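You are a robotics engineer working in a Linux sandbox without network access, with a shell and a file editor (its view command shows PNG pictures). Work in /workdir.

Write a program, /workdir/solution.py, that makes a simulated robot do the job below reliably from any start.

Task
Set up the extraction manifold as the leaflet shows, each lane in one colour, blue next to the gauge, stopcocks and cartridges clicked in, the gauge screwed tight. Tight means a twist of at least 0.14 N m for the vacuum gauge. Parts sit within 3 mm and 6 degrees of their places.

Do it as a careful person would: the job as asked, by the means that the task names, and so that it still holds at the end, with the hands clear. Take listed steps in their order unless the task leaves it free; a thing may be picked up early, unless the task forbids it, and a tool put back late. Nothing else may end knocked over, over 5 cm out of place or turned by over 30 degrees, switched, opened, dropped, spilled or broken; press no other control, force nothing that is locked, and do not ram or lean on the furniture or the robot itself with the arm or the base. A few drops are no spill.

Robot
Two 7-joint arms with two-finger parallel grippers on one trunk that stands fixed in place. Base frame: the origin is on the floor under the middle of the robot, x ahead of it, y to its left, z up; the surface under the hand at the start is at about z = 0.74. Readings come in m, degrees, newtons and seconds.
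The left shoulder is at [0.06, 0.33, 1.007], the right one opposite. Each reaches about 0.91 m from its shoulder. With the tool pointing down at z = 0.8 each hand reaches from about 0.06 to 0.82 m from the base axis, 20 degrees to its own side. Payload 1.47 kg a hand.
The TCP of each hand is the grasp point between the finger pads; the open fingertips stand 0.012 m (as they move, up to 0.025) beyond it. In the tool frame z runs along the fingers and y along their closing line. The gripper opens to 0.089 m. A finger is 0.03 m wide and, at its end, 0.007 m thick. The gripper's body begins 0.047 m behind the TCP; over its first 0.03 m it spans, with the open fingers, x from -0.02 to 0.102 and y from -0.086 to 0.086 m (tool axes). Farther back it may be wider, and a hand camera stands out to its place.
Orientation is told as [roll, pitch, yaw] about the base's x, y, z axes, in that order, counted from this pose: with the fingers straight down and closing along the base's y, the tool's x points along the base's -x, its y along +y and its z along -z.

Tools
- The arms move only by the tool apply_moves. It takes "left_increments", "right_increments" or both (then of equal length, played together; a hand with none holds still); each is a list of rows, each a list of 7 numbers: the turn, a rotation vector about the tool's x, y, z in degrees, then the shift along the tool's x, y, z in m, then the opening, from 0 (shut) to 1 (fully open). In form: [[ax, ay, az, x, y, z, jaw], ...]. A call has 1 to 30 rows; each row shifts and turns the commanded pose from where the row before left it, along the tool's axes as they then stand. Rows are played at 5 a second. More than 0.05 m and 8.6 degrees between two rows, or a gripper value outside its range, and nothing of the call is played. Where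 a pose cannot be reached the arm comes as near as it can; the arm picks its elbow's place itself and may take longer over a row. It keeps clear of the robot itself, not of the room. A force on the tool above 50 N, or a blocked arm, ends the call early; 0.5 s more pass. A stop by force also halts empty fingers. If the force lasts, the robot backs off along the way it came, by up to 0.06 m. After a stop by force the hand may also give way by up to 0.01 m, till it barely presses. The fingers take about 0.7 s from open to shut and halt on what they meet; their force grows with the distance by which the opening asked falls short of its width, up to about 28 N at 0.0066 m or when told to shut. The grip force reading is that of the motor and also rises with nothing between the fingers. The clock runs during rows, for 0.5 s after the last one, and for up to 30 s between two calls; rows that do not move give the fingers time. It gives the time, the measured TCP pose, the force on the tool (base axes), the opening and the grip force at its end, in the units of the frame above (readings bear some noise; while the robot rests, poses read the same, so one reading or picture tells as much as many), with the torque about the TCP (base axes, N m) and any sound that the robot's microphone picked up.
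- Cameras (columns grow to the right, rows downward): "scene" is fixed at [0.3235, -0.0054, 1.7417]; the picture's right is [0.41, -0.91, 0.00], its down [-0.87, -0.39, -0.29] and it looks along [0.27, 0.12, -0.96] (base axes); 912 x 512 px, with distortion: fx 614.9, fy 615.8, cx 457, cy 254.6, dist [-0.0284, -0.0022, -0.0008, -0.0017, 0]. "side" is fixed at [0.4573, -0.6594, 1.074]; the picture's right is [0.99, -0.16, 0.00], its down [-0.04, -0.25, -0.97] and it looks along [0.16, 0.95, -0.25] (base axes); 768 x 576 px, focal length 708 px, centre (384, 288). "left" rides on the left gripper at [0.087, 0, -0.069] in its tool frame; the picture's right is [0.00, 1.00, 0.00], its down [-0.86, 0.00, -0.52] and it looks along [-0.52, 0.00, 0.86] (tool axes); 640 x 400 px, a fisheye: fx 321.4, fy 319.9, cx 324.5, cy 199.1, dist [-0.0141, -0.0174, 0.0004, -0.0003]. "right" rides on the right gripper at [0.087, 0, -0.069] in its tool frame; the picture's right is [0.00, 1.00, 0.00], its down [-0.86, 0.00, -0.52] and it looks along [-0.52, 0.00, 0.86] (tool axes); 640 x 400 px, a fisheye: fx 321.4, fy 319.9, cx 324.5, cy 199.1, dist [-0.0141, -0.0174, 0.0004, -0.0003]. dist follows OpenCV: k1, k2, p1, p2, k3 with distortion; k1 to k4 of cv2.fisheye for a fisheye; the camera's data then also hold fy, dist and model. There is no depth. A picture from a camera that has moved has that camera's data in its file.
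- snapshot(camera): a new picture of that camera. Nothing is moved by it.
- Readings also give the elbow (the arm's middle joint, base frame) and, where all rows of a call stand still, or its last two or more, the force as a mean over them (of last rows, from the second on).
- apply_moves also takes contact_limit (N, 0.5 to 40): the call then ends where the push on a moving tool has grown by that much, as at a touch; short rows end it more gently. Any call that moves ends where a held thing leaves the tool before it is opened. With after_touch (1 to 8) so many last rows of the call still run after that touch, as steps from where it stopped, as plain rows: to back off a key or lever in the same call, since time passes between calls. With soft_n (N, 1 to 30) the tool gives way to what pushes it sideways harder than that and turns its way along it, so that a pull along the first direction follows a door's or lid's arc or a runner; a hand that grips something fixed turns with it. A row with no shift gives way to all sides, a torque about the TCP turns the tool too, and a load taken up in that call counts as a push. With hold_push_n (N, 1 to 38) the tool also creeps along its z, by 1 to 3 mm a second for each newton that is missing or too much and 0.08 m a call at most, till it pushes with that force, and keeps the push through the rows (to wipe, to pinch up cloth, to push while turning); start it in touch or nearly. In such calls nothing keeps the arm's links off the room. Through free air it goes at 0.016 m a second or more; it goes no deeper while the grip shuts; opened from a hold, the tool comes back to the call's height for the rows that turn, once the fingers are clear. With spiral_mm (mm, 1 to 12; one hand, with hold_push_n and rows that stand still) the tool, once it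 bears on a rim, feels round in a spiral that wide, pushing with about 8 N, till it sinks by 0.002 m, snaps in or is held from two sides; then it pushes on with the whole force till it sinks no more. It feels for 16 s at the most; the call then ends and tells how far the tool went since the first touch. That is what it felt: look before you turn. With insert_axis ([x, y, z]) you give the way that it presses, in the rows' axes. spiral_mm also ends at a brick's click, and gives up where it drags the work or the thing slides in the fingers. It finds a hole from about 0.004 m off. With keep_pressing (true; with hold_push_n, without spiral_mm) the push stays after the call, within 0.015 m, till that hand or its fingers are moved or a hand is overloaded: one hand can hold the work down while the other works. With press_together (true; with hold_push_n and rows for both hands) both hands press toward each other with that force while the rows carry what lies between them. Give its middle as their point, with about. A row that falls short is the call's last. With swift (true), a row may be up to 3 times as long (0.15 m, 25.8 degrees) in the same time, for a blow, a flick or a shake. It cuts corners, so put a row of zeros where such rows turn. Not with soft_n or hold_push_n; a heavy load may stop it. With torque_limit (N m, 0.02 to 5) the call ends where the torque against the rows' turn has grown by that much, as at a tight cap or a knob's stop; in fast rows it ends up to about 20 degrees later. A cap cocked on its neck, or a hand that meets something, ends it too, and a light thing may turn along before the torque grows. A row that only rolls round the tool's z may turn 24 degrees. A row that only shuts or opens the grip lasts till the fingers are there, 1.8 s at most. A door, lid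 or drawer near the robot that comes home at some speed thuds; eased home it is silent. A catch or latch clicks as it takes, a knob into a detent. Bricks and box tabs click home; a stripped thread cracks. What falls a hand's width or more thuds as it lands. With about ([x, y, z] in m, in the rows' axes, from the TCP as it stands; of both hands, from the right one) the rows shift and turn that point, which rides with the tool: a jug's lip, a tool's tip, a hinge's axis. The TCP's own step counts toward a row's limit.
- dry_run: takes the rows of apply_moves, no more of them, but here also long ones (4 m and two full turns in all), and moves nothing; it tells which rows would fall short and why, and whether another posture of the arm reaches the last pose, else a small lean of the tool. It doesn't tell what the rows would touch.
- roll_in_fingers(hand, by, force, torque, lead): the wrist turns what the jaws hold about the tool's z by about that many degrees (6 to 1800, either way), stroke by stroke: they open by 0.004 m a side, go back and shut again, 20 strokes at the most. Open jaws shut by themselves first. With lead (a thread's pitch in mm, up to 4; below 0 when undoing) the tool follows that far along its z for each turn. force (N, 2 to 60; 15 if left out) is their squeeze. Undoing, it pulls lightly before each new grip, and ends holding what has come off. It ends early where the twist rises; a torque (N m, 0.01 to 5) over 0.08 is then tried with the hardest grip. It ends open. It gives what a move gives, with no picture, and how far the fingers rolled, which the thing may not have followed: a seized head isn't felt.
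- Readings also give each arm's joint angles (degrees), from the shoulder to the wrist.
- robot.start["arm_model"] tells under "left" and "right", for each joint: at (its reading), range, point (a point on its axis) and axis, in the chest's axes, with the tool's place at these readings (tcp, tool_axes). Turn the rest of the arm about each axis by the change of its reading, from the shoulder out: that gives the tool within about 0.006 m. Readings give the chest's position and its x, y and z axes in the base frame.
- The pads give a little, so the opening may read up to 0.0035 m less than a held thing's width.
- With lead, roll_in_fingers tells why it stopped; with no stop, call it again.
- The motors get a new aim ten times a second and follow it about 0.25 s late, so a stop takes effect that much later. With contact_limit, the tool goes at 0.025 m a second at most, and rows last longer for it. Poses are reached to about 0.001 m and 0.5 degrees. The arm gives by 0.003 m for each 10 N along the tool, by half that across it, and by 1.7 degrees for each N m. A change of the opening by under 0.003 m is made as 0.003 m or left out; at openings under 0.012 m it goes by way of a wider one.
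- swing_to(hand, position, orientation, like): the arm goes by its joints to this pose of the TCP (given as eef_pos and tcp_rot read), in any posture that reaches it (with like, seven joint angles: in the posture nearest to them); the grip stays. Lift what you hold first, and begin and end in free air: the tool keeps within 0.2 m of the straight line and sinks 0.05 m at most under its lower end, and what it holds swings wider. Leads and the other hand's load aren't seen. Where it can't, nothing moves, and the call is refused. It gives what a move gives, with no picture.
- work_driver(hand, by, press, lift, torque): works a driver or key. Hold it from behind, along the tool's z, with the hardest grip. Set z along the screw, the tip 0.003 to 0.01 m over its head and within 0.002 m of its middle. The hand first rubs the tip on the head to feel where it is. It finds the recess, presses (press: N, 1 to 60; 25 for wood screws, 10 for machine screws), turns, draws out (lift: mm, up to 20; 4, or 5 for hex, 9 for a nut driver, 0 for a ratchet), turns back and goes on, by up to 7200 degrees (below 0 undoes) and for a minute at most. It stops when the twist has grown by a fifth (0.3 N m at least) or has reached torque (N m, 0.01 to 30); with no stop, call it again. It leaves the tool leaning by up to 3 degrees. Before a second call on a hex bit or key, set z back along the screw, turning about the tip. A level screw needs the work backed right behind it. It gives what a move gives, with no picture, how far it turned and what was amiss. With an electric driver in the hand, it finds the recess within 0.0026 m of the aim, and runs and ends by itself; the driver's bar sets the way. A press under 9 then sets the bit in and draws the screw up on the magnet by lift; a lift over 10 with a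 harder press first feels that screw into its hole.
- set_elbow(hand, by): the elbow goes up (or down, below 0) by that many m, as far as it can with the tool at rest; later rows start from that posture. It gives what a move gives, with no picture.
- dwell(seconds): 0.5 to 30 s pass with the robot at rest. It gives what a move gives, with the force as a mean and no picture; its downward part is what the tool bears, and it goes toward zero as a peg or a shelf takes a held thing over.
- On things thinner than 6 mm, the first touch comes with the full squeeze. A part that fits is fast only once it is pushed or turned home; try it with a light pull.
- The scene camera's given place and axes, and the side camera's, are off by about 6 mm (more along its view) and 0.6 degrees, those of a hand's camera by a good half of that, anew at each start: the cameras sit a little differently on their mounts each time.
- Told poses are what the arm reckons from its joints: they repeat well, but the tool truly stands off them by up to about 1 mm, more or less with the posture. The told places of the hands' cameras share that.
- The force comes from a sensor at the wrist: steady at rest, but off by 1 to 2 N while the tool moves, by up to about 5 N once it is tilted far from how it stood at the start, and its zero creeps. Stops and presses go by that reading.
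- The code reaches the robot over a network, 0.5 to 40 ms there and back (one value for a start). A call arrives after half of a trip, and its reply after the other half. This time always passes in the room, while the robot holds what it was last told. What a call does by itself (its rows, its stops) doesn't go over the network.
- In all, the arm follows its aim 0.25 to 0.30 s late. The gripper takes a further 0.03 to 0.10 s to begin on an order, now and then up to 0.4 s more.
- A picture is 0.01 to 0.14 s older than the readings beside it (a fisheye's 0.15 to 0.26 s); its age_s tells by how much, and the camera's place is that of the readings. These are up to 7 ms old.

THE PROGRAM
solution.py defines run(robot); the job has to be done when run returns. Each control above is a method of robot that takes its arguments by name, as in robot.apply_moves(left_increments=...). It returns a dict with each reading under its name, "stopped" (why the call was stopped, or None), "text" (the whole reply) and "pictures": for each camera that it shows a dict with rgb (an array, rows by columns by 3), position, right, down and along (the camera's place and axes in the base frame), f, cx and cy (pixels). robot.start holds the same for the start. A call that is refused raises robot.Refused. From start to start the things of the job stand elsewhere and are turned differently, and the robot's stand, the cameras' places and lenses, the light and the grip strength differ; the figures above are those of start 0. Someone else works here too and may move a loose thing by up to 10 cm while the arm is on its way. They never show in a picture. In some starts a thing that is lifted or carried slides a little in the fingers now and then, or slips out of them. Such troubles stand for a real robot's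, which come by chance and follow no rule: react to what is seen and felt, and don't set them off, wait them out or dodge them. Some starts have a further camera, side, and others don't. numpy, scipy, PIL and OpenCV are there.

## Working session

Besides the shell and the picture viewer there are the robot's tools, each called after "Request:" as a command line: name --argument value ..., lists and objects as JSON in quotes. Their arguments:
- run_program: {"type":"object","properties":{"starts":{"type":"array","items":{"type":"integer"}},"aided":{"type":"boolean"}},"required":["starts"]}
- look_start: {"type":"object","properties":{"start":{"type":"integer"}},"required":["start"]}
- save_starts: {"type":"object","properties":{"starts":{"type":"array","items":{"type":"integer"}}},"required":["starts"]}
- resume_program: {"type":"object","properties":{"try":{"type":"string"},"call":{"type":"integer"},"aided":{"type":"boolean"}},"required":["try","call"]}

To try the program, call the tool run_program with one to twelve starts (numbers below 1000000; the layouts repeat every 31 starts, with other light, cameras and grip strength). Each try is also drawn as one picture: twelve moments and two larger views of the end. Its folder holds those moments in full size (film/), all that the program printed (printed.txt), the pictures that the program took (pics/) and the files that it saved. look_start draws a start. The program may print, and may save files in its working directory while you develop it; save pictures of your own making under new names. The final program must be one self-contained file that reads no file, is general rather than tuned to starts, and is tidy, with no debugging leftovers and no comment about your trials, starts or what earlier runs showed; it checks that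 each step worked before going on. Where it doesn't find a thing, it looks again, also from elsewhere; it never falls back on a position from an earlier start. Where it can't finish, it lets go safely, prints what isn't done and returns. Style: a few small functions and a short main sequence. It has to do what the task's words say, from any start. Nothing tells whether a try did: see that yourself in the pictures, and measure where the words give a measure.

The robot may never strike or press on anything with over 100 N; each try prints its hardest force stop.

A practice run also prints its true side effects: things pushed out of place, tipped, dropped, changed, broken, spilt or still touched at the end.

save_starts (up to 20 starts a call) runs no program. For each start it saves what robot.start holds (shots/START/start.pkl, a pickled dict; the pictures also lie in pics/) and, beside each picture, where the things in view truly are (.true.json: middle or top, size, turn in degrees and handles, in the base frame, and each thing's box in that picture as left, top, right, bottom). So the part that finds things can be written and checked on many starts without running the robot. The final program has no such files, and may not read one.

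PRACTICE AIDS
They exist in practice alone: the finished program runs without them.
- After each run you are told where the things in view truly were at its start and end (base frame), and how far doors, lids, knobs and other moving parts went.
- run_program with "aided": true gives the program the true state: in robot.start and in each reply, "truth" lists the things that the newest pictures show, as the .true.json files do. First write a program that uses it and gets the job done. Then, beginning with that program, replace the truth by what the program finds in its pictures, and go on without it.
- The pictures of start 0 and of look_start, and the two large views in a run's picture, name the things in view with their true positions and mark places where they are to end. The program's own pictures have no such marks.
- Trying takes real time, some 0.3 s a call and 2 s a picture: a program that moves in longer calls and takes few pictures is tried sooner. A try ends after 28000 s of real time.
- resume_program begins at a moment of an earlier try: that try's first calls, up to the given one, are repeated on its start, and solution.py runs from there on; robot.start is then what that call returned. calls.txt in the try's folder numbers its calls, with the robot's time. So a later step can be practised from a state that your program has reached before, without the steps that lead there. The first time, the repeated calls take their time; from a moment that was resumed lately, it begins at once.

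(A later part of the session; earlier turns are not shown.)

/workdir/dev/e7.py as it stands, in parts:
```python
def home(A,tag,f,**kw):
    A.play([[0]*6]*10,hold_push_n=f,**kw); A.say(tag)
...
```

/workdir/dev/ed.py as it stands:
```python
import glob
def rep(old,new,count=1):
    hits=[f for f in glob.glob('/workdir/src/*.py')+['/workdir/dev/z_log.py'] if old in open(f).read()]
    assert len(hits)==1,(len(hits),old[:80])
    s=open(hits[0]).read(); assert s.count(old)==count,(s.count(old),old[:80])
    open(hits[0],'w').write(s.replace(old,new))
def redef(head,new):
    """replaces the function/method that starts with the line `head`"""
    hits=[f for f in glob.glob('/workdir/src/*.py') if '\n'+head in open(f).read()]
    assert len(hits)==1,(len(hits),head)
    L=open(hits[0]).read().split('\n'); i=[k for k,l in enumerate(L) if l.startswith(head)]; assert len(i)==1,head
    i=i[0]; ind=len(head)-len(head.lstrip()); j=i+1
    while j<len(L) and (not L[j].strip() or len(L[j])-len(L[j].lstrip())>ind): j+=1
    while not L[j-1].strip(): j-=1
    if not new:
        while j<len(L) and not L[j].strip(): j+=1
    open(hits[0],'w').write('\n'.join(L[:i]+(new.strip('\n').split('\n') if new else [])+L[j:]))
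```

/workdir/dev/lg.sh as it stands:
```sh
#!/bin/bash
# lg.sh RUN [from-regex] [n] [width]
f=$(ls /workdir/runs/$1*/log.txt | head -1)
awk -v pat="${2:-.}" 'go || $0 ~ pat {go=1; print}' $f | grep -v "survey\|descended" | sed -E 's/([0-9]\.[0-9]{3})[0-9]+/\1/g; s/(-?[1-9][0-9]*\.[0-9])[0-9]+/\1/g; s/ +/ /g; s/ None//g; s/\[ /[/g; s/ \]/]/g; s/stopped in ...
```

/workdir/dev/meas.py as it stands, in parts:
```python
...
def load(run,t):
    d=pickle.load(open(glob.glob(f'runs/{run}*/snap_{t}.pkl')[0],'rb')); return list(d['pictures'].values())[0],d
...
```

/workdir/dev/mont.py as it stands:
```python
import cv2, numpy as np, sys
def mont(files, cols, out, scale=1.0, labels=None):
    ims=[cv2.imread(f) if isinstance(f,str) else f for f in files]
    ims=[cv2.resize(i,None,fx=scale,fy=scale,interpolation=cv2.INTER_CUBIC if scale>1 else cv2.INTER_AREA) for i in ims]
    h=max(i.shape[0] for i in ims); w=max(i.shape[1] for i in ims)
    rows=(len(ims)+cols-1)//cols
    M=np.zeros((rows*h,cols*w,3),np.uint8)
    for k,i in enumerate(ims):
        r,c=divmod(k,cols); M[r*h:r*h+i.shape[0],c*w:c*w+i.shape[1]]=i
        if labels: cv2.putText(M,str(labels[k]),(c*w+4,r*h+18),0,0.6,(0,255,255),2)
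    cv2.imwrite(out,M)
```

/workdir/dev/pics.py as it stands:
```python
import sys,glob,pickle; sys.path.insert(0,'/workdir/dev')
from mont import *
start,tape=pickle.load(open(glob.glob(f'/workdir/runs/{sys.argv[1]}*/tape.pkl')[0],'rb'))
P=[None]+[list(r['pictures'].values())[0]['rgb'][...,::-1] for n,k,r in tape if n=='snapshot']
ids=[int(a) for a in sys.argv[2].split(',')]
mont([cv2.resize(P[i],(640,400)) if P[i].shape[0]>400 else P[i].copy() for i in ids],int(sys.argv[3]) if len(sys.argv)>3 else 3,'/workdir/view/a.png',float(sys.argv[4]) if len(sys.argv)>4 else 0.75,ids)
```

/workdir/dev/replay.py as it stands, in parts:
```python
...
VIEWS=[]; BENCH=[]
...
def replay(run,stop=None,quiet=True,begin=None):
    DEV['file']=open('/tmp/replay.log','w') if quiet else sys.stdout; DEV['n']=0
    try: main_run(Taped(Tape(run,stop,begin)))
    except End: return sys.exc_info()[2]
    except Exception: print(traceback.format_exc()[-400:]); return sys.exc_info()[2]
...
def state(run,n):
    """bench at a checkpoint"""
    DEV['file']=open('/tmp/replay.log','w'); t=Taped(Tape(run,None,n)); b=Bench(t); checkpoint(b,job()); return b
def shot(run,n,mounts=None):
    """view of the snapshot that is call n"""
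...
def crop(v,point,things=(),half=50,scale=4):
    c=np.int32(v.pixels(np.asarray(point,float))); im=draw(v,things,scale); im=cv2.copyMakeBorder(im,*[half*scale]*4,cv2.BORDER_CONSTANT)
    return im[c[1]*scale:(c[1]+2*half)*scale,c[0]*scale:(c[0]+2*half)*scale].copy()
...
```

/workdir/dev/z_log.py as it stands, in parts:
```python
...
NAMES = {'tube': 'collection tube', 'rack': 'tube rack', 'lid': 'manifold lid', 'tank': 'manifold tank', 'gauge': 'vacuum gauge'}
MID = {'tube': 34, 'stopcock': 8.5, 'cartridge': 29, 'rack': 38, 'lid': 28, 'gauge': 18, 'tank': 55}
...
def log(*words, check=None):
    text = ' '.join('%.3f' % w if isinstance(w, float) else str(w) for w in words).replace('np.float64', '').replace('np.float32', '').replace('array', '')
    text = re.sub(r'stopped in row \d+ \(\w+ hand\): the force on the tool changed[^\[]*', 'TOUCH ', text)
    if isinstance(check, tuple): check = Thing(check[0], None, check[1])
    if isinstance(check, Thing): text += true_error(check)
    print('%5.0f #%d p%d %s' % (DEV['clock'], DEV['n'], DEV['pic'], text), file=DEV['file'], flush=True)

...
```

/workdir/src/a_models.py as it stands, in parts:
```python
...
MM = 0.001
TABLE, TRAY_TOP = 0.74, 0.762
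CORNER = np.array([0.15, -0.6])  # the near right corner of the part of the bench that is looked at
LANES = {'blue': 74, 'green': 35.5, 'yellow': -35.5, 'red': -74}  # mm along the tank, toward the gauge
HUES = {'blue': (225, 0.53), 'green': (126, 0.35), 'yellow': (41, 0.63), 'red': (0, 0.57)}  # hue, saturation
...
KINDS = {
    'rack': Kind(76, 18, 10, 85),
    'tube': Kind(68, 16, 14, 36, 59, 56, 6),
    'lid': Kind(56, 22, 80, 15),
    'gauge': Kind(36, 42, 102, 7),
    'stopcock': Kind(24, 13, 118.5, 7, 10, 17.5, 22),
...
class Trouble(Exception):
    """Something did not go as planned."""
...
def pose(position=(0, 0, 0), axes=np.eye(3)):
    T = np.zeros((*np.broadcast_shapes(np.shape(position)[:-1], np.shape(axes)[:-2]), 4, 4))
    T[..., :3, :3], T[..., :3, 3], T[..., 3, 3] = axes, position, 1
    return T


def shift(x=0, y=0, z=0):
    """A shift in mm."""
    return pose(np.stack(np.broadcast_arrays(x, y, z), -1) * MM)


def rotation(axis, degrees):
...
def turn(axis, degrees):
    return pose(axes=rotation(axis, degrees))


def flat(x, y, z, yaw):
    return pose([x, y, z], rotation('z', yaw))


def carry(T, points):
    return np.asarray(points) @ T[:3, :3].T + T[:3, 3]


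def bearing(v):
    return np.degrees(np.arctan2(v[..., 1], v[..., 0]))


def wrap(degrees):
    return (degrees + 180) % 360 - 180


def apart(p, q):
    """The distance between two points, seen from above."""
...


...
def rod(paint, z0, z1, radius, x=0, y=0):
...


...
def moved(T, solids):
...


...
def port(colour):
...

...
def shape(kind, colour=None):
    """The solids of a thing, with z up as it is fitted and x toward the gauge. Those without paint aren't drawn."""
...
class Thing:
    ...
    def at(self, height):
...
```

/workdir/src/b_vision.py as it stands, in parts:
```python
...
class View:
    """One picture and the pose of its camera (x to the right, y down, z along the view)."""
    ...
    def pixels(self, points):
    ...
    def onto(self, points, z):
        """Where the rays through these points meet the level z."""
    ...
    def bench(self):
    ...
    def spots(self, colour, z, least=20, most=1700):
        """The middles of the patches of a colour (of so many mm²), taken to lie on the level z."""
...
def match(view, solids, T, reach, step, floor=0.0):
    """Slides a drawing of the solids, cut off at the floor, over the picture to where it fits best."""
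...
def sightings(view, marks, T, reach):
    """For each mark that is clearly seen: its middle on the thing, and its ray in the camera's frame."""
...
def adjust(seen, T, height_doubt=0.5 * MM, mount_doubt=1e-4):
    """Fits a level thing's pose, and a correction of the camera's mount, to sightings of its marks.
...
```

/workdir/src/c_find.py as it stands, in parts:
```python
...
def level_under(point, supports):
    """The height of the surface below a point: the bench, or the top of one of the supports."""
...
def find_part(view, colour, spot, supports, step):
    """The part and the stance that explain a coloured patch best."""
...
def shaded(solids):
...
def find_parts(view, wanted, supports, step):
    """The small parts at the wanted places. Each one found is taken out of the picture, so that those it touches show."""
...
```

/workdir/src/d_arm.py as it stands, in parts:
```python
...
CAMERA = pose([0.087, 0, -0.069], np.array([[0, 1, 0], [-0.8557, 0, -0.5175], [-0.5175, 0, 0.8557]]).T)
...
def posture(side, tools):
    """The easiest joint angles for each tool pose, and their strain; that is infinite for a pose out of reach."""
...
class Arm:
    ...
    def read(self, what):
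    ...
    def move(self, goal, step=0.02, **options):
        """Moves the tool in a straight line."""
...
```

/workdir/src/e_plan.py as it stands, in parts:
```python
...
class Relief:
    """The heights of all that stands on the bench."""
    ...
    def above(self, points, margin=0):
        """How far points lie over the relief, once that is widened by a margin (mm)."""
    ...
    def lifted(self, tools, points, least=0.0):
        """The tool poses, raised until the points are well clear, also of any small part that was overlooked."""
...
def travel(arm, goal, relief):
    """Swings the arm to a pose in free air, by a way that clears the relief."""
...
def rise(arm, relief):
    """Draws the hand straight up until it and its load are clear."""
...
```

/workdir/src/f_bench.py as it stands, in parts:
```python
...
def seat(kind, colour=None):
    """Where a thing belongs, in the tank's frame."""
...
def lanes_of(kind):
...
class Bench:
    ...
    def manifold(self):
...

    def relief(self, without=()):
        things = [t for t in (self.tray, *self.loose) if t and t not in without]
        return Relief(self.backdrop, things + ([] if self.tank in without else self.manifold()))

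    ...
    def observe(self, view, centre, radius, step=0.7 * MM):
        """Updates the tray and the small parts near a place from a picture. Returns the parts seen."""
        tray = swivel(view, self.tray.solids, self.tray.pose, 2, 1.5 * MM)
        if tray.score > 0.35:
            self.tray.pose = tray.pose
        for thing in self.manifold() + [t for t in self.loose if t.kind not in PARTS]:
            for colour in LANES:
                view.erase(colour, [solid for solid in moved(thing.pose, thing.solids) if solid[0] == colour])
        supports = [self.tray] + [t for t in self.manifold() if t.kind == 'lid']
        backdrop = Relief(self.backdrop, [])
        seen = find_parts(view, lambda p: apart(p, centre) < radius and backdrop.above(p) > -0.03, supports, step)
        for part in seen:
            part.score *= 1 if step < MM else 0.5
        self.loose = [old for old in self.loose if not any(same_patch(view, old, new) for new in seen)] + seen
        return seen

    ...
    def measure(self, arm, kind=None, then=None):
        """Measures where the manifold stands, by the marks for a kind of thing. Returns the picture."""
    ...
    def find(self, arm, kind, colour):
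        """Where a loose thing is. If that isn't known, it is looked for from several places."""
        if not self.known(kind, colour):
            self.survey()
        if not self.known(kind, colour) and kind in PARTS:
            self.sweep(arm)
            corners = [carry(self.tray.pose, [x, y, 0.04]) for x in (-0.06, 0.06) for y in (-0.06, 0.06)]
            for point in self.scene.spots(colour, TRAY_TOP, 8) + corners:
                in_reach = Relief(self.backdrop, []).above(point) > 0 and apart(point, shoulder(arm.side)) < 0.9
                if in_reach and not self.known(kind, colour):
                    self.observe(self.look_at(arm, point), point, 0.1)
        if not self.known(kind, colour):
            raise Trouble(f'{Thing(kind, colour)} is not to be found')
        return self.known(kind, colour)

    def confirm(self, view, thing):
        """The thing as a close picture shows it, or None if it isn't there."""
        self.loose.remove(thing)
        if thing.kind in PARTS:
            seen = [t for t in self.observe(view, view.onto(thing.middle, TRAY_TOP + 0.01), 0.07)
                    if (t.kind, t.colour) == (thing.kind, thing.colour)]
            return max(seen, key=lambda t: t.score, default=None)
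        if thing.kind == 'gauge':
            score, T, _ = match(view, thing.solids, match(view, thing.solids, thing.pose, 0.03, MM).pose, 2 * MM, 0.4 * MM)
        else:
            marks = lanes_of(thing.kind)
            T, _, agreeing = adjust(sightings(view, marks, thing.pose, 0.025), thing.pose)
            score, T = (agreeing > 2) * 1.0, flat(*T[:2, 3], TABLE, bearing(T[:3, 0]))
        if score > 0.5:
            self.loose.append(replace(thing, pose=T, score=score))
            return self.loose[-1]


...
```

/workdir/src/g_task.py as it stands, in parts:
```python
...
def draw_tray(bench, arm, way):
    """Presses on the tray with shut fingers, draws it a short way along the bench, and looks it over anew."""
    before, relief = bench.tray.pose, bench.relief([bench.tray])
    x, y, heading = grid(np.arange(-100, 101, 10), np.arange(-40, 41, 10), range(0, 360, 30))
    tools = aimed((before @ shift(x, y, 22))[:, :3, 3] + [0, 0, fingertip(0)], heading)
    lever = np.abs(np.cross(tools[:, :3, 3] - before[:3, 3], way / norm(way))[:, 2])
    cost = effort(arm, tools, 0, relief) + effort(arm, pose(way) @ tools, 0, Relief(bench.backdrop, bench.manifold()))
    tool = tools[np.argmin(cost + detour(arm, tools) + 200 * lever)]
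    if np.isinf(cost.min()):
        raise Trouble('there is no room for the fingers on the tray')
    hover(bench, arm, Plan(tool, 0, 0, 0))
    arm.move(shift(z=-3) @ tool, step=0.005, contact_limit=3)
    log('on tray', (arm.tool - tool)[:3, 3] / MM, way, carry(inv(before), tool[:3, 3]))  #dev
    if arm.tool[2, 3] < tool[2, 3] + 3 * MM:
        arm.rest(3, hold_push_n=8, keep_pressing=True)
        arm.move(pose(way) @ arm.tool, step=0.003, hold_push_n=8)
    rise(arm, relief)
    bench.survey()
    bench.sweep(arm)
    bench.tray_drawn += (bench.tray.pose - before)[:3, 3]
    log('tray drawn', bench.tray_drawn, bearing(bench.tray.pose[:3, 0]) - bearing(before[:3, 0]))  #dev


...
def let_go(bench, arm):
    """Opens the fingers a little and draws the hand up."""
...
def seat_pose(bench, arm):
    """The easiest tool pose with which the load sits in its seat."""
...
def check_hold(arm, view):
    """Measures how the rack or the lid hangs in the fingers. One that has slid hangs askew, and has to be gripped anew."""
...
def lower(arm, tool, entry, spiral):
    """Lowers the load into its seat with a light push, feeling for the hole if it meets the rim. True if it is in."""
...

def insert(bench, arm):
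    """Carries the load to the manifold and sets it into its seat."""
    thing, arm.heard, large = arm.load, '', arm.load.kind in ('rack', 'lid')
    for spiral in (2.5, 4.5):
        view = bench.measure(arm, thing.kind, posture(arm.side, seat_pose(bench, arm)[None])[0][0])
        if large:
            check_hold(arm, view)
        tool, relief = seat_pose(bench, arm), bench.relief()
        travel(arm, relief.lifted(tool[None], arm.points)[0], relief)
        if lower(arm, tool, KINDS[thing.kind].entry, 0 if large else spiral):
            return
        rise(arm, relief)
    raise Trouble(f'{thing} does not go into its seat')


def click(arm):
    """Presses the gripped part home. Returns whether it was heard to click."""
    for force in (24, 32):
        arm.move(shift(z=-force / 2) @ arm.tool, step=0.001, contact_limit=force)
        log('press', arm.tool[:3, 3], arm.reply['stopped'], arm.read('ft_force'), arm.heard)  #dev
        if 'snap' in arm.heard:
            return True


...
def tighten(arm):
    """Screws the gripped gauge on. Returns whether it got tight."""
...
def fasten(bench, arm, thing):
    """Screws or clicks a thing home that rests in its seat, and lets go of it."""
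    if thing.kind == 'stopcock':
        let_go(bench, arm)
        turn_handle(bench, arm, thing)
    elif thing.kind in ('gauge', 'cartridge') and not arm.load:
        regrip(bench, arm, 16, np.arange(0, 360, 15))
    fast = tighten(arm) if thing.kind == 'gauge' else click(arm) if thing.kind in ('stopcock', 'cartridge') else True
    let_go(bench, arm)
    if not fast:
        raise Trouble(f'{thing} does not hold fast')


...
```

```bash
cd /workdir/dev; python3 - <<'E'
from ed import *
rep("LANES = {'blue': 74, 'green': 35.5, 'yellow': -35.5, 'red': -74}","LANES = {'blue': 73, 'green': 35, 'yellow': -35, 'red': -73}")
E
cat > y6.py <<'E'
from replay import *
import replay,collections
C,H=pickle.load(open('/workdir/dev/calhover.pkl','rb')); D=pickle.load(open('/workdir/dev/measures.pkl','rb'))
def true_pose(t,kind): return flat(*t['centre'][:2],t['centre'][2]-MID[kind]*MM,t['yaw'])
def calib():
    M={};Z=[]
    for key,ps in C.items():
        t=ps[-1]['truth']['tube rack']; T=true_pose(t,'rack'); T[2,3]=TABLE+0.01*(t['centre'][2]>0.783)
        if 'blue collection tube' and 0: pass
        mount=np.eye(4)
        for flip in (0,180):
            seen=[s for p in ps for s in sightings(View(p['pic'],p['tool']@CAMERA),lanes_of('rack'),T@turn('z',flip),0.025)]
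            if len(seen)>6: break
        T=T@turn('z',flip)
        for reach in (0.025,0.005):
            seen=[s for p in ps for s in sightings(View(p['pic'],p['tool']@CAMERA@mount),lanes_of('rack'),T,reach)]
            T,ch,ag=adjust(seen,T,0.2*MM,1); mount=mount@ch
        M[key]=CAMERA@mount; VIEWS.clear(); Z.append(np.r_[mount[:3,3]/MM,Rotation.from_matrix(mount[:3,:3]).as_rotvec(degrees=True),ag])
    Z=np.array(Z); print('mount',Z.mean(0).round(2),Z.std(0).round(2),'l-r',(Z[::2]-Z[1::2]).mean(0).round(2),(Z[::2]-Z[1::2]).std(0).round(2)); return M
def measures(M,marks_of=None):
    g=collections.defaultdict(list)
    for o in D:
        if o['kind']=='lid': continue
        b=Bench.__new__(Bench); b.tank=Thing('tank',None,o['tank']); b.fitted=[Thing(**{**t,'pose':seat(t['kind'],t['colour'])}) for t in o['fitted']]
        v=View(o['pic'],o['tool']@M[o['run'],o['hand']]); marks=(marks_of or Bench.marks)(b,o['kind'])
        seen=sightings(v,marks,o['tank'],0.02); T,_,ag=adjust(seen,o['tank']); VIEWS.clear()
        ref=o['truth'].get('tube rack' if o['kind']=='tube' else 'manifold lid')
        if not ref or ag<=len(marks)/2: print('skip',o['run'],o['n'],ag,len(marks)); continue
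        e=(T[:3,3]-ref['centre'])/MM; dz=(T[2,3]-TABLE)/MM; e[2]=0
        side=np.sign((v.eye-T[:3,3])@T[:3,1])
        g[o['kind']].append([e@T[:3,0],side*(e@T[:3,1]),dz])
    for k,x in sorted(g.items()): print('  measure',k,len(x),'along, toward, dz',np.mean(x,0).round(2),np.std(x,0).round(2))
def hovers(M):
    g=collections.defaultdict(list)
    for o in H:
        t=o['truth'].get(((o['colour']+' ') if o['colour'] else '')+NAMES.get(o['kind'],o['kind']))
        if not t or t['tilt']>3 or (o['run'],o['hand']) not in M or t['centre'][2]>0.8: continue
        kind=o['kind']; v=View(o['pic'],o['tool']@M[o['run'],o['hand']]); c=np.array(t['centre'])
        if kind=='stopcock': c=c-rotation('z',t['yaw']-90)[:,0]*0.00335
        z={'gauge':TRAY_TOP,'rack':TABLE,'lid':TABLE}.get(kind) or TABLE+KINDS[kind].stowed*MM
        if abs(z+MID[kind]*MM-c[2])>0.003: continue
        th=Thing(kind,o['colour'],flat(*c[:2],z,t['yaw']-90*(kind=='stopcock')),twist=0 if kind=='stopcock' else None)
        if kind in ('rack','lid'):
            T,_,ag=adjust(sightings(v,lanes_of(kind),th.pose,0.025),th.pose); sc=ag>2
        else: sc,T,_=match(v,th.solids,th.pose,4*MM,0.3*MM if kind=='stopcock' else 0.7*MM,TRAY_TOP)
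        VIEWS.clear()
        if sc>0.5: g[kind].append([*(o['tool'][:3,:3].T@((T-th.pose)[:3,3]*[1,1,0]))[:2]/MM,sc])
    for k,x in sorted(g.items()): print('  hover',k,len(x),'tool x,y, score',np.mean(x,0).round(2),np.std(x,0).round(2))
if __name__=='__main__':
    for h in (38.7,39.5,40.3):
        replay.ring=lambda colour,h=h:[rod(colour,h-0.1,h+0.1,13.4,LANES[colour]),rod('none',h+0.1,h+0.3,9.6,LANES[colour])]
        replay.shape.cache_clear(); print('ring',h); M=calib(); measures(M); hovers(M); sys.stdout.flush()
E
time python3 y6.py
```

```text
ring 38.7
mount [ 1.55  0.52  0.3  -0.12  0.08  0.01 12.  ] [1.7  2.03 3.72 0.2  0.1  0.06 0.  ] l-r [ 0.21  0.52  0.53 -0.01 -0.   -0.    0.  ] [2.94 3.08 4.85 0.29 0.12 0.08 0.  ]
  measure cartridge 46 along, toward, dz [-0.11  0.17 -0.53] [0.74 0.63 0.54]
  measure gauge 12 along, toward, dz [-0.38 -0.13 -0.91] [0.69 0.55 0.53]
  measure stopcock 48 along, toward, dz [-0.06  0.04 -0.09] [0.7  0.54 0.13]
  measure tube 48 along, toward, dz [ 0.04  0.12 -0.01] [0.77 0.5  0.03]
  hover cartridge 22 tool x,y, score [-0.41  0.06  0.86] [0.43 0.68 0.05]
  hover gauge 12 tool x,y, score [ 0.14 -0.23  0.79] [0.5  0.43 0.04]
  hover lid 15 tool x,y, score [-0.06  0.23  1.  ] [0.51 0.5  0.  ]
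  hover rack 16 tool x,y, score [-0.35 -0.08  1.  ] [0.45 0.44 0.  ]
  hover stopcock 14 tool x,y, score [0.04 0.27 0.7 ] [0.6  0.56 0.09]
  hover tube 50 tool x,y, score [-0.4   0.01  0.81] [0.65 0.53 0.08]
ring 39.5
mount [ 1.55  0.91 -0.39 -0.12  0.08  0.01 12.  ] [1.7  2.03 3.72 0.2  0.1  0.06 0.  ] l-r [ 0.21  0.52  0.53 -0.01  0.   -0.    0.  ] [2.94 3.09 4.86 0.29 0.12 0.08 0.  ]
  measure cartridge 46 along, toward, dz [-0.2   0.03 -0.24] [0.71 0.61 0.27]
  measure gauge 12 along, toward, dz [-0.42 -0.16 -0.29] [0.72 0.55 0.5 ]
  measure stopcock 48 along, toward, dz [-0.12 -0.06  0.24] [0.71 0.55 0.19]
  measure tube 48 along, toward, dz [ 0.04  0.11 -0.01] [0.77 0.5  0.03]
  hover cartridge 22 tool x,y, score [-0.88  0.05  0.87] [0.43 0.68 0.05]
  hover gauge 12 tool x,y, score [-0.36 -0.27  0.83] [0.48 0.43 0.04]
  hover lid 15 tool x,y, score [-0.27  0.22  1.  ] [0.54 0.5  0.  ]
  hover rack 16 tool x,y, score [-0.38 -0.08  1.  ] [0.44 0.44 0.  ]
  hover stopcock 14 tool x,y, score [-0.39  0.27  0.73] [0.59 0.56 0.09]
  hover tube 50 tool x,y, score [-0.87  0.01  0.82] [0.65 0.53 0.08]
ring 40.3
mount [ 1.55  1.29 -1.07 -0.13  0.08  0.01 12.  ] [1.69 2.04 3.72 0.2  0.1  0.06 0.  ] l-r [ 0.21  0.53  0.53 -0.   -0.   -0.    0.  ] [2.94 3.1  4.86 0.28 0.12 0.08 0.  ]
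  measure cartridge 46 along, toward, dz [-0.29 -0.12  0.  ] [0.69 0.6  0.16]
  measure gauge 12 along, toward, dz [-0.47 -0.2   0.29] [0.83 0.54 0.57]
  measure stopcock 48 along, toward, dz [-0.18 -0.14  0.68] [0.74 0.56 0.44]
  measure tube 48 along, toward, dz [ 0.04  0.11 -0.01] [0.77 0.5  0.03]
  hover cartridge 22 tool x,y, score [-1.35  0.04  0.88] [0.44 0.68 0.05]
  hover gauge 12 tool x,y, score [-0.88 -0.3   0.87] [0.46 0.42 0.03]
  hover lid 15 tool x,y, score [-0.45  0.21  1.  ] [0.57 0.5  0.  ]
  hover rack 16 tool x,y, score [-0.41 -0.08  1.  ] [0.45 0.44 0.  ]
  hover stopcock 14 tool x,y, score [-0.86  0.28  0.75] [0.62 0.57 0.08]
  hover tube 50 tool x,y, score [-1.34  0.    0.84] [0.66 0.52 0.08]
real	1m58.759s
user	1m58.823s
sys	0m1.334s
```

```bash
cd /workdir/dev; cat > y7.py <<'E'
from replay import *
D=pickle.load(open('/workdir/dev/measures.pkl','rb')); R=[]
last={}
for o in D: last.setdefault(o['run'],{}).update(o['truth'])
for run,tr in last.items():
    g,l,t,r=(np.array(tr[k]['centre']) for k in ('vacuum gauge','manifold lid','manifold tank','tube rack'))
    u=(g-l)*[1,1,0]; u/=norm(u); B=flat(*t[:2],0,tr['manifold tank']['yaw'])
    R.append(np.r_[carry(inv(B),g)[:2],carry(inv(B),l)[:2],carry(inv(B),r)[:2]]/MM)
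    print(run,R[-1].round(1),tr['manifold tank']['size'],tr['manifold tank']['yaw'],tr['manifold lid']['yaw'],tr['tube rack']['yaw'])
print(np.mean(R,0).round(2),np.std(R,0).round(2))
print({k:v['size'] for k,v in tr.items()})
E
python3 y7.py; python3 w12.py stopcock 022 023 | cut -c1-90
```

```text
021_start35 [113.   0. -23.   0. -25.   1.] [0.246, 0.084, 0.111] -90.0 -90.0 -90.0
021_start44 [113.   -1.  -22.   -0.6 -24.    1.4] [0.246, 0.084, 0.111] -89.0 -89.0 -89.0
021_start47 [112.9   0.8 -24.   -0.9 -22.8   1.7] [0.246, 0.084, 0.111] -109.0 -109.0 -109.0
021_start52 [113.5   0.9 -22.2   0.7 -21.3   1.8] [0.246, 0.084, 0.111] -96.0 -96.0 -96.0
022_start34 [112.6  -0.2 -23.4   0.8 -24.7   1.5] [0.246, 0.084, 0.111] -108.0 -108.0 -108.0
022_start38 [112.8  -0.4 -23.8  -0.7 -22.   -2.1] [0.246, 0.084, 0.111] 13.0 13.0 13.0
022_start40 [113.5   0.9 -22.2   0.7 -23.2   0.6] [0.246, 0.084, 0.111] -96.0 -96.0 -96.0
022_start41 [113.   0. -23.  -1. -25.  -1.] [0.246, 0.084, 0.111] -90.0 -90.0 -90.0
023_start57 [112.4  -0.4 -23.7  -1.1 -22.4   0.7] [0.246, 0.084, 0.111] -78.0 -78.0 -78.0
023_start58 [113.    0.9 -22.1   1.2 -24.   -0.8] [0.246, 0.084, 0.111] -92.0 -92.0 -92.0
023_start59 [113.   -0.  -24.   -0.4 -24.    1.6] [0.246, 0.084, 0.111] -1.0 -1.0 -1.0
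023_start72 [113.   1. -22.   0. -24.  -1.] [0.246, 0.084, 0.111] -90.0 -90.0 -90.0
[112.98   0.21 -22.95  -0.1  -23.53   0.43] [0.31 0.63 0.79 0.76 1.14 1.26]
{'manifold tank': [0.246, 0.084, 0.111], 'tube rack': [0.183, 0.067, 0.076], 'manifold lid': [0.204, 0.088, 0.056], 'red collection tube': [0.016, 0.016, 0.068], 'yellow collection tube': [0.016, 0.016, 0.068], 'green collection tube': [0.016, 0.016, 0.068], 'blue collection tube': [0.016, 0.016, 0.068], 'red stopcock': [0.013, 0.02, 0.031], 'red cartridge': [0.019, 0.019, 0.07], 'yellow stopcock': [0.013, 0.02, 0.031], 'yellow cartridge': [0.019, 0.019, 0.07], 'green stopcock': [0.013, 0.02, 0.031], 'green cartridge': [0.019, 0.019, 0.07], 'blue stopcock': [0.013, 0.02, 0.031], 'blue cartridge': [0.019, 0.019, 0.07], 'vacuum gauge': [0.042, 0.042, 0.036]}
34 g z-0.0 x [-0. -0.] w 0.0203 miss [ 1. -0.] tilt 1  [err [-0.3 -0.3 -0.9]
34 y z-0.0 x [ 0. -0.] w 0.02 miss [ 0.3 -0.7] tilt 1  [err [ 0.7  0.8 -0.6]
34 b z0.0 x [0. 0.] w 0.02 miss [0.2 1.2] tilt 0  [err [-0.5 -0.3 -0.2]
34 r z-1.0 x [-0.2 -1. ] w 0.0127 miss [-1.5 -0.8] tilt 1 JAM [err [ 0.2  0.  -0.7]
38 g z0.0 x [-0.  0.] w 0.0203 miss [0.6 0.8] tilt 0  [err [ 0.8 -0.3  0.5]
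38 y z-0.0 x [-0. -0.] w 0.0203 miss [-1.5  0.6] tilt 1  [err [0.1 0.2 2.6]
38 b z-0.0 x [0. 0.] w 0.0203 miss [1.  1.8] tilt 1 JAM [err [-0.6  0.4 -1.1]
38 r z0.0 x [0. 0.] w 0.02 miss [-1.5  0.9] tilt 1  [err [-0.2 -0.6 -0.5]
40 g z-1.0 x [0. 1.] w 0.0128 miss [0.6 1. ] tilt 1 JAM [err [-0.3 -1.1 -0.5]
40 y z-0.0 x [ 0. -0.] w 0.0203 miss [-1.2 -1. ] tilt 1  [err [0.1 0.3 0.1]
40 b z-1.0 x [-0.3  1. ] w 0.0128 miss [1.7 0.1] tilt 0 JAM [err [ 0.7 -1.1 -0.4]
40 r z-0.0 x [ 0. -0.] w 0.0193 miss [-1.6 -0.9] tilt 1 JAM [err [ 4.1 -1.1  0.5]
41 g z0.0 x [0. 0.] w 0.02 miss [ 0.8 -0.5] tilt 1  [err [ 0.4  0.1 -0.6]
41 y z-0.0 x [-0. -0.] w 0.0204 miss [0.2 1. ] tilt 1  [err [-0.3  0.2 -0.1]
41 b z-0.0 x [ 0. -0.] w 0.02 miss [1.3 0. ] tilt 1  [err [0.5 0.7 0.1]
41 r z-1.0 x [-0.3 -1. ] w 0.0127 miss [-1.1 -2.7] tilt 0 JAM [err [ 1.3 -0.1  0.2]
57 g z-0.0 x [-0. -0.] w 0.0205 miss [ 0.4 -1.9] tilt 1  [err [ 0.1  0.1 -1.1]
57 y z-0.0 x [ 0. -0.] w 0.0205 miss [-0.4  1.2] tilt 1  [err [-0.1  0.  -1.7]
57 b z-1.0 x [-0.3 -1. ] w 0.013 miss [ 0.5 -2. ] tilt 0  [err [1.  0.9 0. ]
57 r z-1.0 x [-0.3 -1. ] w 0.013 miss [-0.6 -1.5] tilt 0 JAM [err [0.3 0.1 0. ]
58 g z-0.9 x [-0.1 -0.9] w 0.0127 miss [ 0.6 -0.7] tilt 1  [err [-0.8  1.1 -0.7]
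58 y z-0.0 x [ 0. -0.] w 0.02 miss [-1.  -0.2] tilt 1  [err [-0.7  0.7  0.2]
58 b z-0.0 x [-0.  0.] w 0.02 miss [0.2 0.9] tilt 1 JAM [err [ 0.2 -0.2  0.9]
58 r z-1.0 x [-0.2 -1. ] w 0.0127 miss [-1.3 -0.3] tilt 0 JAM [err [-0.6  0.6  0.1]
59 g z-1.0 x [0. 1.] w 0.0128 miss [0.3 1.9] tilt 0 JAM [err [-0.4  0.5  0.2]
59 y z-0.0 x [0. 0.] w 0.0203 miss [-3.   0.7] tilt 0 JAM [err [ 0.8 -1.1 -0.3]
59 b z-1.0 x [0.3 1. ] w 0.0128 miss [2.1 0.7] tilt 0 JAM [err [-0.3  0.4  0.3]
59 r z-1.0 x [0.3 1. ] w 0.0128 miss [ 0.1 -0.9] tilt 1 JAM [err [ 0.1  0.2 -0. ]
72 g z-0.0 x [ 0. -0.] w 0.02 miss [ 0.5 -0.8] tilt 0  [err [ 0.   0.6 -0.2]
72 y z0.0 x [-0.  0.] w 0.0204 miss [-0.9 -0.3] tilt 1  [err [-0.3  0.  -0.8]
72 b z-0.0 x [-0. -0.] w 0.0128 miss [ 3.2 -2.7] tilt 0 JAM [err [3.8 0.7 0.7]
72 r z-1.0 x [-0.3 -1. ] w 0.0128 miss [-2.1 -0.3] tilt 0 JAM [err [ 0.1  0.5 -0.3]
```

```bash
cd /workdir; dev/lg.sh 023_start58 "===== the blue cartridge" 22 200; python3 dev/pics.py 023_start72 71,72,74,76 2 1.0
```

```text
 751 #395 p58 ===== blue cartridge
 756 #398 p59 hover blue cartridge 2.6 False ((0.866), ([-0.447, 2.1, 0.]),) [err [-0.2 1.1 0.]]
 756 #398 p59 plan right 2.4 direct 0.031 [-0.9 0.2 -0.3] [0.3 -0.1 -0.9]
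 762 #401 p59 gripped blue cartridge 0.017 0.019 0.031
 764 #402 p59 lifted 0.017 [err [-0.4 1. -0.7] tilt 1]
 766 #405 p60 measure cartridge 4 4 4 [-0.869 -1.3 -0.485] [err [-1.6 0.1 -0.5] yaw 0.2]
 772 #409 p60 lower [0.214 -0.287 5.3] TOUCH [-0.1 -0.2 0.5] [err [0.1 1.7 -0.2] tilt 1]
 774 #410 p60 lower [0.514 0.313 5.0] TOUCH [-0.9 0.4 0.5] [err [0.4 2.3 -0.5] tilt 3]
 780 #411 p60 text: ['right tool went since first touch: [0.000, -0.003, -0.007]', 'SANK']
 780 #411 p60 lower [1.4 -3.1 -2.7] SANK [-0.3 0.2 0.1] [err [3.3 3.3 -2.3] tilt 7]
 784 #412 p60 press [0.401 -0.061 0.957] [-3.1 -3.9 19.1] 
 788 #413 p60 press [0.401 -0.06 0.949] [-3.8 -7.2 31.5] 
 791 #415 p60 TROUBLE blue cartridge does not hold fast
 804 #424 p62 inspect blue cartridge 0.106 0.018 0.450 0.039 [8.7 1.6 0.] [err [120.7 44.8 163.5] tilt 89]
 806 #427 p63 inspect blue stopcock 0.994 0.013 0.910 0.010 [-1.8 3.0 0.] [err [2. 1.2 0.] yaw 89.2]
 836 #448 p69 hover blue cartridge 7.1 False ((0.869), ([-0.431, -0.763, 0.]),) [err [-0.3 0.6 0.5] tilt 89]
 836 #448 p69 plan right 7.6 direct 0.031 [-0.6 -0.8 -0.] [0. 0. -1.]
 843 #451 p69 gripped blue cartridge 0.014 0.019 0.031
 845 #452 p69 lifted 0.014 [err [-0.3 0.4 0.1] tilt 89]
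 853 #457 p70 measure cartridge 4 4 4 [-1.1 0.282 -0.419] [err [0.7 -0.4 -0.4] yaw 0.5]
 862 #464 p70 lower [-0.513 0.6 5.3] TOUCH [-0.3 -0.5 1.9] [err [-0.2 0.2 -0.1] tilt 1]
 863 #465 p70 lower [-0.313 0.5 1.8] TOUCH [-0.2 -0.2 -1.3] heard: snap [err [-0. 0.1 0.5]]
```

View /workdir/view/a.png

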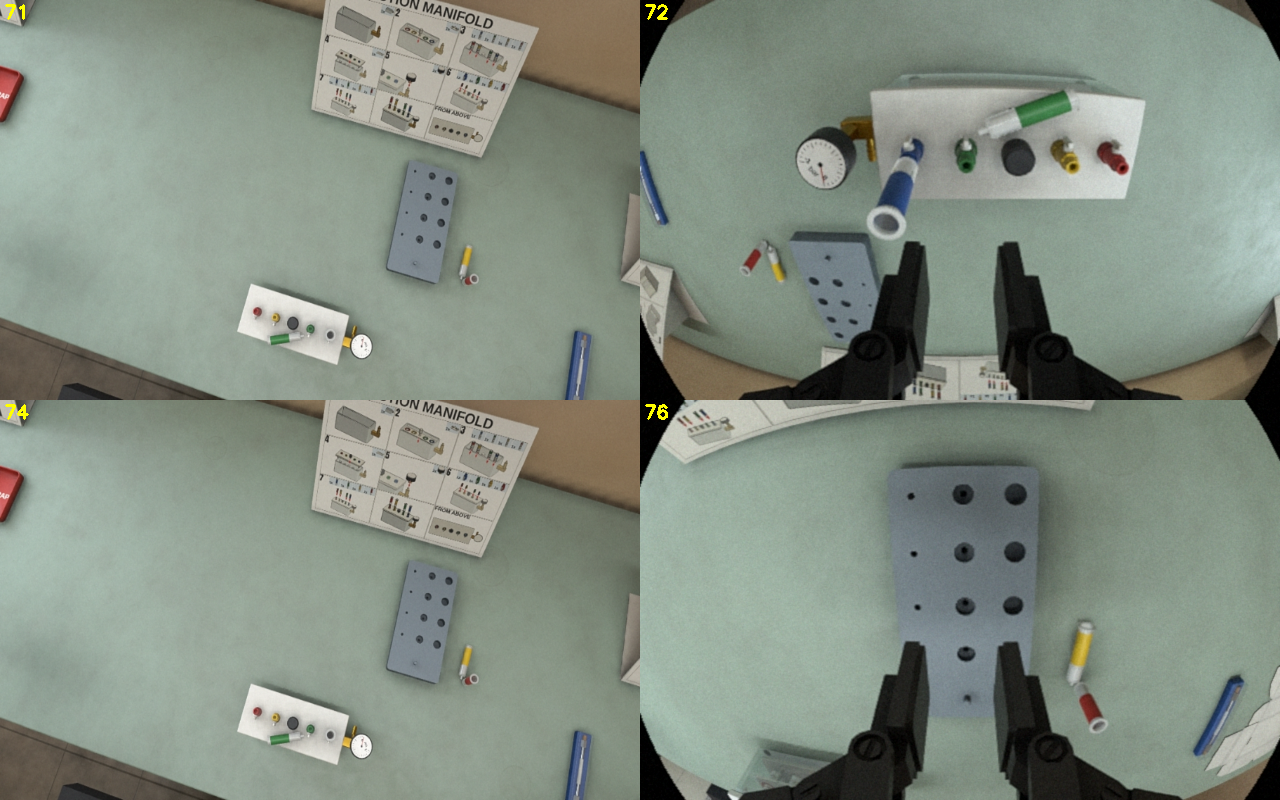

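```bash
cd /workdir; for r in runs/02[123]*; do awk -v r=${r: -2} '/=====/{c=($0~/cartridge/); if(c&&s){print s}; s=""; nm=$6} c&&/gripped/{w=$(NF-2); s=r" "nm" w"w} c&&/ lower /{match($0,/lower \[[^]]*\]/); split(substr($0,RSTART+7,RLENGTH-8),a," "); t=""; if(match($0,/tilt [0-9]+/)) t="t"substr($0,RSTART+5,RLENGTH-5); s=s sprintf(" | %.1f %s%s",a[3],t,($0~/snap/)?"S":"")} c&&/ press /{s=s " P" (($0~/snap/)?"S":"")} END{print s}' $r/log.txt; done | grep "w0.01[789]"
cd dev; cat > y8.py <<'E'
from replay import *
b=state('023_start72',441); b.fitted=[replace(t,pose=seat(t.kind,t.colour)) for t in b.fitted]
v=shot('023_start72',474); print(v.picture['model'])
v=View(v.picture,pose(-b.scene_error)@v.camera)
print(v.spots('green',0.858), b.tray.middle)
sup=[b.tray]+[t for t in b.manifold() if t.kind=='lid']
for p in v.spots('green',TRAY_TOP+0.01):
    print(p,apart(p,b.tray.middle),Relief(b.backdrop,[]).above(p)); t=find_part(v,'green',p,sup,1.2*MM); print(t,t.score,t.pose is not None and t.middle)
E
python3 y8.py
```

```text
35 blue w0.018 | 4.9 t1 | 2.3 t1 PS
35 red w0.018 | 4.9 t2 | 2.3 t2 PS
44 green w0.018 | 5.6 t1 | 2.0 t3 PS
47 blue w0.018 | 5.1 t1 | 2.3 t1 PS
47 green w0.019 | 4.8 t1 | 2.2 t2 PS
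47 red w0.018 | 4.7 t1 | 2.3 t2 P PS
52 blue w0.018 | 5.6 t1 | 2.6 t1 PS
52 yellow w0.019 | 5.5  | 2.7 t3 PS
52 red w0.018 | 5.6 t1 | 2.3 t3 PS
34 green w0.018 | 4.9 t1 | 2.0 t2 PS
34 yellow w0.019 | 5.2 t2 | 2.4 t2 PS
34 red w0.018 | 4.9 t1 | 2.0 t1 PS
38 green w0.019 | 4.9 t2 | 2.4 t2 PS
38 red w0.018 | 5.0 t1 | 2.2 t1 PS
40 yellow w0.018 | 4.9 t2 | 2.0 t2 PS
41 green w0.018 | 5.0 t1 | 2.4 t1 PS
58 green w0.018 | 5.2 t1 | 1.7 t2 PS
58 yellow w0.018 | 5.2 t1 | 2.3 t2 PS
58 red w0.017 | 4.5 t1 | 2.1 t2 PS
59 yellow w0.019 | 4.4 t1 | 1.9 t1 PS
72 green w0.018 | 5.2 t2 | 5.0 t3 | 1.1 t1 P PTraceback (most recent call last):
  File "/workdir/dev/y8.py", line 3, in <module>
    v=shot('023_start72',474); print(v.picture['model'])
  File "/workdir/dev/replay.py", line 54, in shot
    t=Tape(run); name,k,r=t.tape[n-1-t.base]; cam=k['camera']; pic=r['pictures'][cam]
                                                  ~^^^^^^^^^^
KeyError: 'camera'
```

```bash
cd /workdir/dev; python3 - <<'E'
import pickle
s,t=pickle.load(open('/workdir/runs/023_start72/tape.pkl','rb'))
print([(i+1,k['camera']) for i,(n,k,r) in enumerate(t) if n=='snapshot' and 455<i<500])
E
sed -i "s/shot('023_start72',474)/shot('023_start72',int(sys.argv[1]))/" y8.py; python3 y8.py 466; python3 y8.py 467;  python3 y8.py 465
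```

```text
[(466, 'scene'), (470, 'right'), (473, 'right'), (476, 'scene'), (479, 'right'), (482, 'right'), (485, 'right'), (490, 'right'), (493, 'right'), (496, 'right'), (499, 'right')]
radial
[array([0.38 , 0.034, 0.858]), array([ 0.413, -0.017,  0.858])] [ 0.69  -0.192  0.77 ]
[0.378 0.041 0.772] 0.3894474742322691 0.035999998569488545
the green cartridge 0.5483457 [0.38  0.033 0.859]
[ 0.415 -0.014  0.772] 0.32756045937535716 0.035999998569488545
the green tube 0.28737527 [ 0.411 -0.019  0.858]Traceback (most recent call last):
  File "/workdir/dev/y8.py", line 3, in <module>
    v=shot('023_start72',int(sys.argv[1])); print(v.picture['model'])
  File "/workdir/dev/replay.py", line 54, in shot
    t=Tape(run); name,k,r=t.tape[n-1-t.base]; cam=k['camera']; pic=r['pictures'][cam]
                                                  ~^^^^^^^^^^
KeyError: 'camera'
Traceback (most recent call last):
  File "/workdir/dev/y8.py", line 3, in <module>
    v=shot('023_start72',int(sys.argv[1])); print(v.picture['model'])
  File "/workdir/dev/replay.py", line 54, in shot
    t=Tape(run); name,k,r=t.tape[n-1-t.base]; cam=k['camera']; pic=r['pictures'][cam]
                                                  ~^^^^^^^^^^
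KeyError: 'camera'
```

```bash
cd /workdir/dev; python3 - <<'E'
from ed import *
rep("""        supports = [self.tray] + [t for t in self.manifold() if t.kind == 'lid']
        backdrop = Relief(self.backdrop, [])
        seen = find_parts(view, lambda p: apart(p, centre) < radius and backdrop.above(p) > -0.03, supports, step)
""","""        backdrop, centre = Relief(self.backdrop, []), view.onto(centre, TRAY_TOP + 0.01)
        seen = find_parts(view, lambda p: apart(p, centre) < radius and backdrop.above(p) > -0.03, self.supports(), step)
""")
rep("""    def relief(self, without=()):""","""    def supports(self):
        return [self.tray] + [t for t in self.manifold() if t.kind == 'lid']

    def relief(self, without=()):""")
rep("""self.observe(view, view.onto(thing.middle, TRAY_TOP + 0.01), 0.07)
                    if (t.kind, t.colour) == (thing.kind, thing.colour)]""","""self.observe(view, thing.middle, 0.07) if (t.kind, t.colour) == (thing.kind, thing.colour)]""")
rep("""            for point in self.scene.spots(colour, TRAY_TOP, 8) + corners:
""","""            for point in self.scene.spots(colour, TRAY_TOP, 8) + corners:
                point[2] = max(point[2], level_under(point, self.supports()))
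""")
redef("def insert(",'''
def insert(bench, arm):
    """Carries the load to the manifold and sets it into its seat."""
    thing, large = arm.load, arm.load.kind in ('rack', 'lid')
    by_rim = thing.kind == 'cartridge' and thing.pose[2, 2] < -0.7  # held so, it would creep in the fingers in a spiral
    bench.left.heard = bench.right.heard = ''
    for radius in (2.5, 4.5):
        view = bench.measure(arm, thing.kind, posture(arm.side, seat_pose(bench, arm)[None])[0][0])
        if large:
            check_hold(arm, view)
        tool, relief = seat_pose(bench, arm), bench.relief()
        travel(arm, relief.lifted(tool[None], arm.points)[0], relief)
        for sideways in (0, 1.8, -1.8) if by_rim else (0,):
            if lower(arm, tool @ shift(y=sideways), KINDS[thing.kind].entry, 0 if large or by_rim else radius):
                return
        rise(arm, relief)
    raise Trouble(f'{thing} does not go into its seat')
''')
redef("def click(",'''
def click(bench, arm):
    """Presses the gripped part home. Returns whether it has been heard to click."""
    for force in (24, 32):
        arm.move(shift(z=-force / 2) @ arm.tool, step=0.001, contact_limit=force)
        log('press', arm.tool[:3, 3], arm.reply['stopped'], arm.read('ft_force'), arm.heard)  #dev
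        if 'snap' in bench.left.heard + bench.right.heard:
            return True
''')
rep("""    fast = tighten(arm) if thing.kind == 'gauge' else click(arm) if thing.kind in ('stopcock', 'cartridge') else True
    let_go(bench, arm)
    if not fast:
        raise Trouble(f'{thing} does not hold fast')
""","""    if thing.kind == 'gauge' and not tighten(arm) or thing.kind in ('stopcock', 'cartridge') and not click(bench, arm):
        raise Trouble(f'{thing} does not hold fast')
    let_go(bench, arm)
""")
rep("arm.move(shift(z=-3) @ tool, step=0.005, contact_limit=3)\n    bench.loose","arm.move(shift(z=-20) @ tool, step=0.005, contact_limit=3)\n    bench.loose")
E
cat > y9.py <<'E'
from replay import *
import re
out=[]
for d in sorted(sum((glob.glob(f'/workdir/runs/{p}*') for p in sys.argv[1:]),[])):
    s,tape=pickle.load(open(d+'/tape.pkl','rb')); L=open(d+'/log.txt').read().split('\n'); run=d[-11:]; fin=[]
    for j,l in enumerate(L):
        m=re.search(r'#(\d+) p\d+ inspect the (\w+) stopcock',l)
        if m:
            n=int(m[1]); name,k,r=tape[n-1]; cam=k['camera']; a=Arm(type('R',(),{'start':tape[n-2][2]}),cam); tr={x['name']:x for x in r['truth']}
            t=tr.get(m[2]+' stopcock'); lid=tr.get('manifold lid')
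            if t and lid and t['tilt']<5:
                out.append(dict(run=run,n=n,pic=r['pictures'][cam],tool=a.tool,hand=cam,colour=m[2],truth=tr,final='FITTED' in L[j+1]))
                if out[-1]['final']: fin.append(wrap(t['yaw']-tr['manifold tank']['yaw']))
    print(run,fin); del tape
pickle.dump(out,open('/workdir/dev/onlid2.pkl','wb')); print(len(out))
E
python3 y9.py 021 022 023
```

```text
021_start35 [2.0, 2.0, 2.0, 0.0]
021_start44 [1.0, 3.0, 0.0, 1.0]
021_start47 [-1.0, 2.0, -1.0, 1.0]
021_start52 [1.0, 2.0, 1.0, 0.0]
022_start34 [-1.0, 3.0, 3.0, 1.0]
022_start38 [0.0, -1.0, 0.0, -2.0]
022_start40 [2.0, 0.0, 2.0, 0.0]
022_start41 [2.0, 2.0, 3.0, 2.0]
023_start57 [-1.0, -2.0, -1.0, 0.0]
023_start58 [-1.0, 2.0, 1.0, 4.0]
023_start59 [-1.0, -2.0, -2.0, 0.0]
023_start72 [1.0, 4.0, 3.0, 2.0]
140
```

```bash
cd /workdir/dev; cat > y10.py <<'E'
from y6 import *
if not os.path.exists('/workdir/dev/mounts2.pkl'): pickle.dump(calib(),open('/workdir/dev/mounts2.pkl','wb'))
M=pickle.load(open('/workdir/dev/mounts2.pkl','rb'))
L=[]
for o in pickle.load(open('/workdir/dev/onlid2.pkl','rb')):
    c=o['colour']; tr=o['truth']; lid=tr['manifold lid']; t=tr[c+' stopcock']
    f=wrap(t['yaw']-90-bearing(o['tool'][:3,0]))
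    if abs(f)>40 or (c+' cartridge' in tr and tr[c+' cartridge']['centre'][2]>0.89): continue
    v=View(o['pic'],o['tool']@M[o['run'],o['hand']]); VIEWS.clear()
    B=flat(*lid['centre'][:2],TABLE,lid['yaw']); under=moved(inv(seat('stopcock',c))@seat('lid'),port(c)); sc=Thing('stopcock',c,B@seat('stopcock',c))
    sc.pose=match(v,shaded(sc.solids+under),sc.pose,0.012,0.6*MM).pose
    v.picture={k:x for k,x in v.picture.items() if k!='rgb'}; v.layers={}
    L.append((o['run'],o['final'],c,v,sc,under,f,wrap(t['yaw']-90-lid['yaw'])))
def report(name,fn):
    e=[]
    for run,fin,c,v,sc,u,f,tw in L: e.append(wrap(fn(v,sc,u)-tw)); v.layers={}
    e=np.array(e); runs=np.array([l[0] for l in L]); F=np.array([l[6] for l in L]); col=np.array([l[2] for l in L])
    print(name,len(e),'mean %.2f sd %.2f max %.1f'%(e.mean(),e.std(),np.abs(e).max()),'slope %.3f'%np.polyfit(F,e,1)[0],'runs',np.round([e[runs==r].mean() for r in sorted(set(runs))],1),'col',np.round([e[col==c].mean() for c in LANES],1),flush=True)
    return e
if __name__=='__main__':
    e=report('now',find_handle)
    ims=[crop(L[k][3].__class__.__new__(View) if 0 else L[k][3],L[k][4].at(9),(),36,5) if 0 else None for k in range(0)]
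    ims=[]
    for k in np.r_[np.argsort(e)[:6],np.argsort(e)[-2:]]:
        v=L[k][3]; c=np.int32(v.pixels(L[k][4].at(9))); im=np.uint8(np.clip(v.rgb[c[1]-36:c[1]+36,c[0]-32:c[0]+32,::-1],0,255)); im=cv2.resize(im,None,fx=5,fy=5,interpolation=cv2.INTER_CUBIC)
        cv2.putText(im,'%s %.1f f%.0f'%(L[k][0][-2:],e[k],L[k][6]),(5,20),0,0.6,(0,0,0),2); ims.append(im)
    cv2.imwrite('/workdir/view/a.png',np.vstack([np.hstack(ims[:4]),np.hstack(ims[4:])]))
E
time python3 y10.py
```

```text
mount [ 1.55  0.52  0.3  -0.12  0.08  0.01 12.  ] [1.7  2.03 3.72 0.2  0.1  0.06 0.  ] l-r [ 0.21  0.52  0.53 -0.01  0.   -0.    0.  ] [2.94 3.08 4.85 0.29 0.12 0.08 0.  ]
now 135 mean -2.63 sd 16.94 max 148.2 slope 0.479 runs [ -0.5  -1.2  -0.7  -0.6  -0.7   0.8  -0.8  -1.5  -0.3 -11.1   1.  -11.3] col [-0.5 -8.1 -0.8 -0.7]
real	0m36.549s
user	0m35.944s
sys	0m0.974s
```

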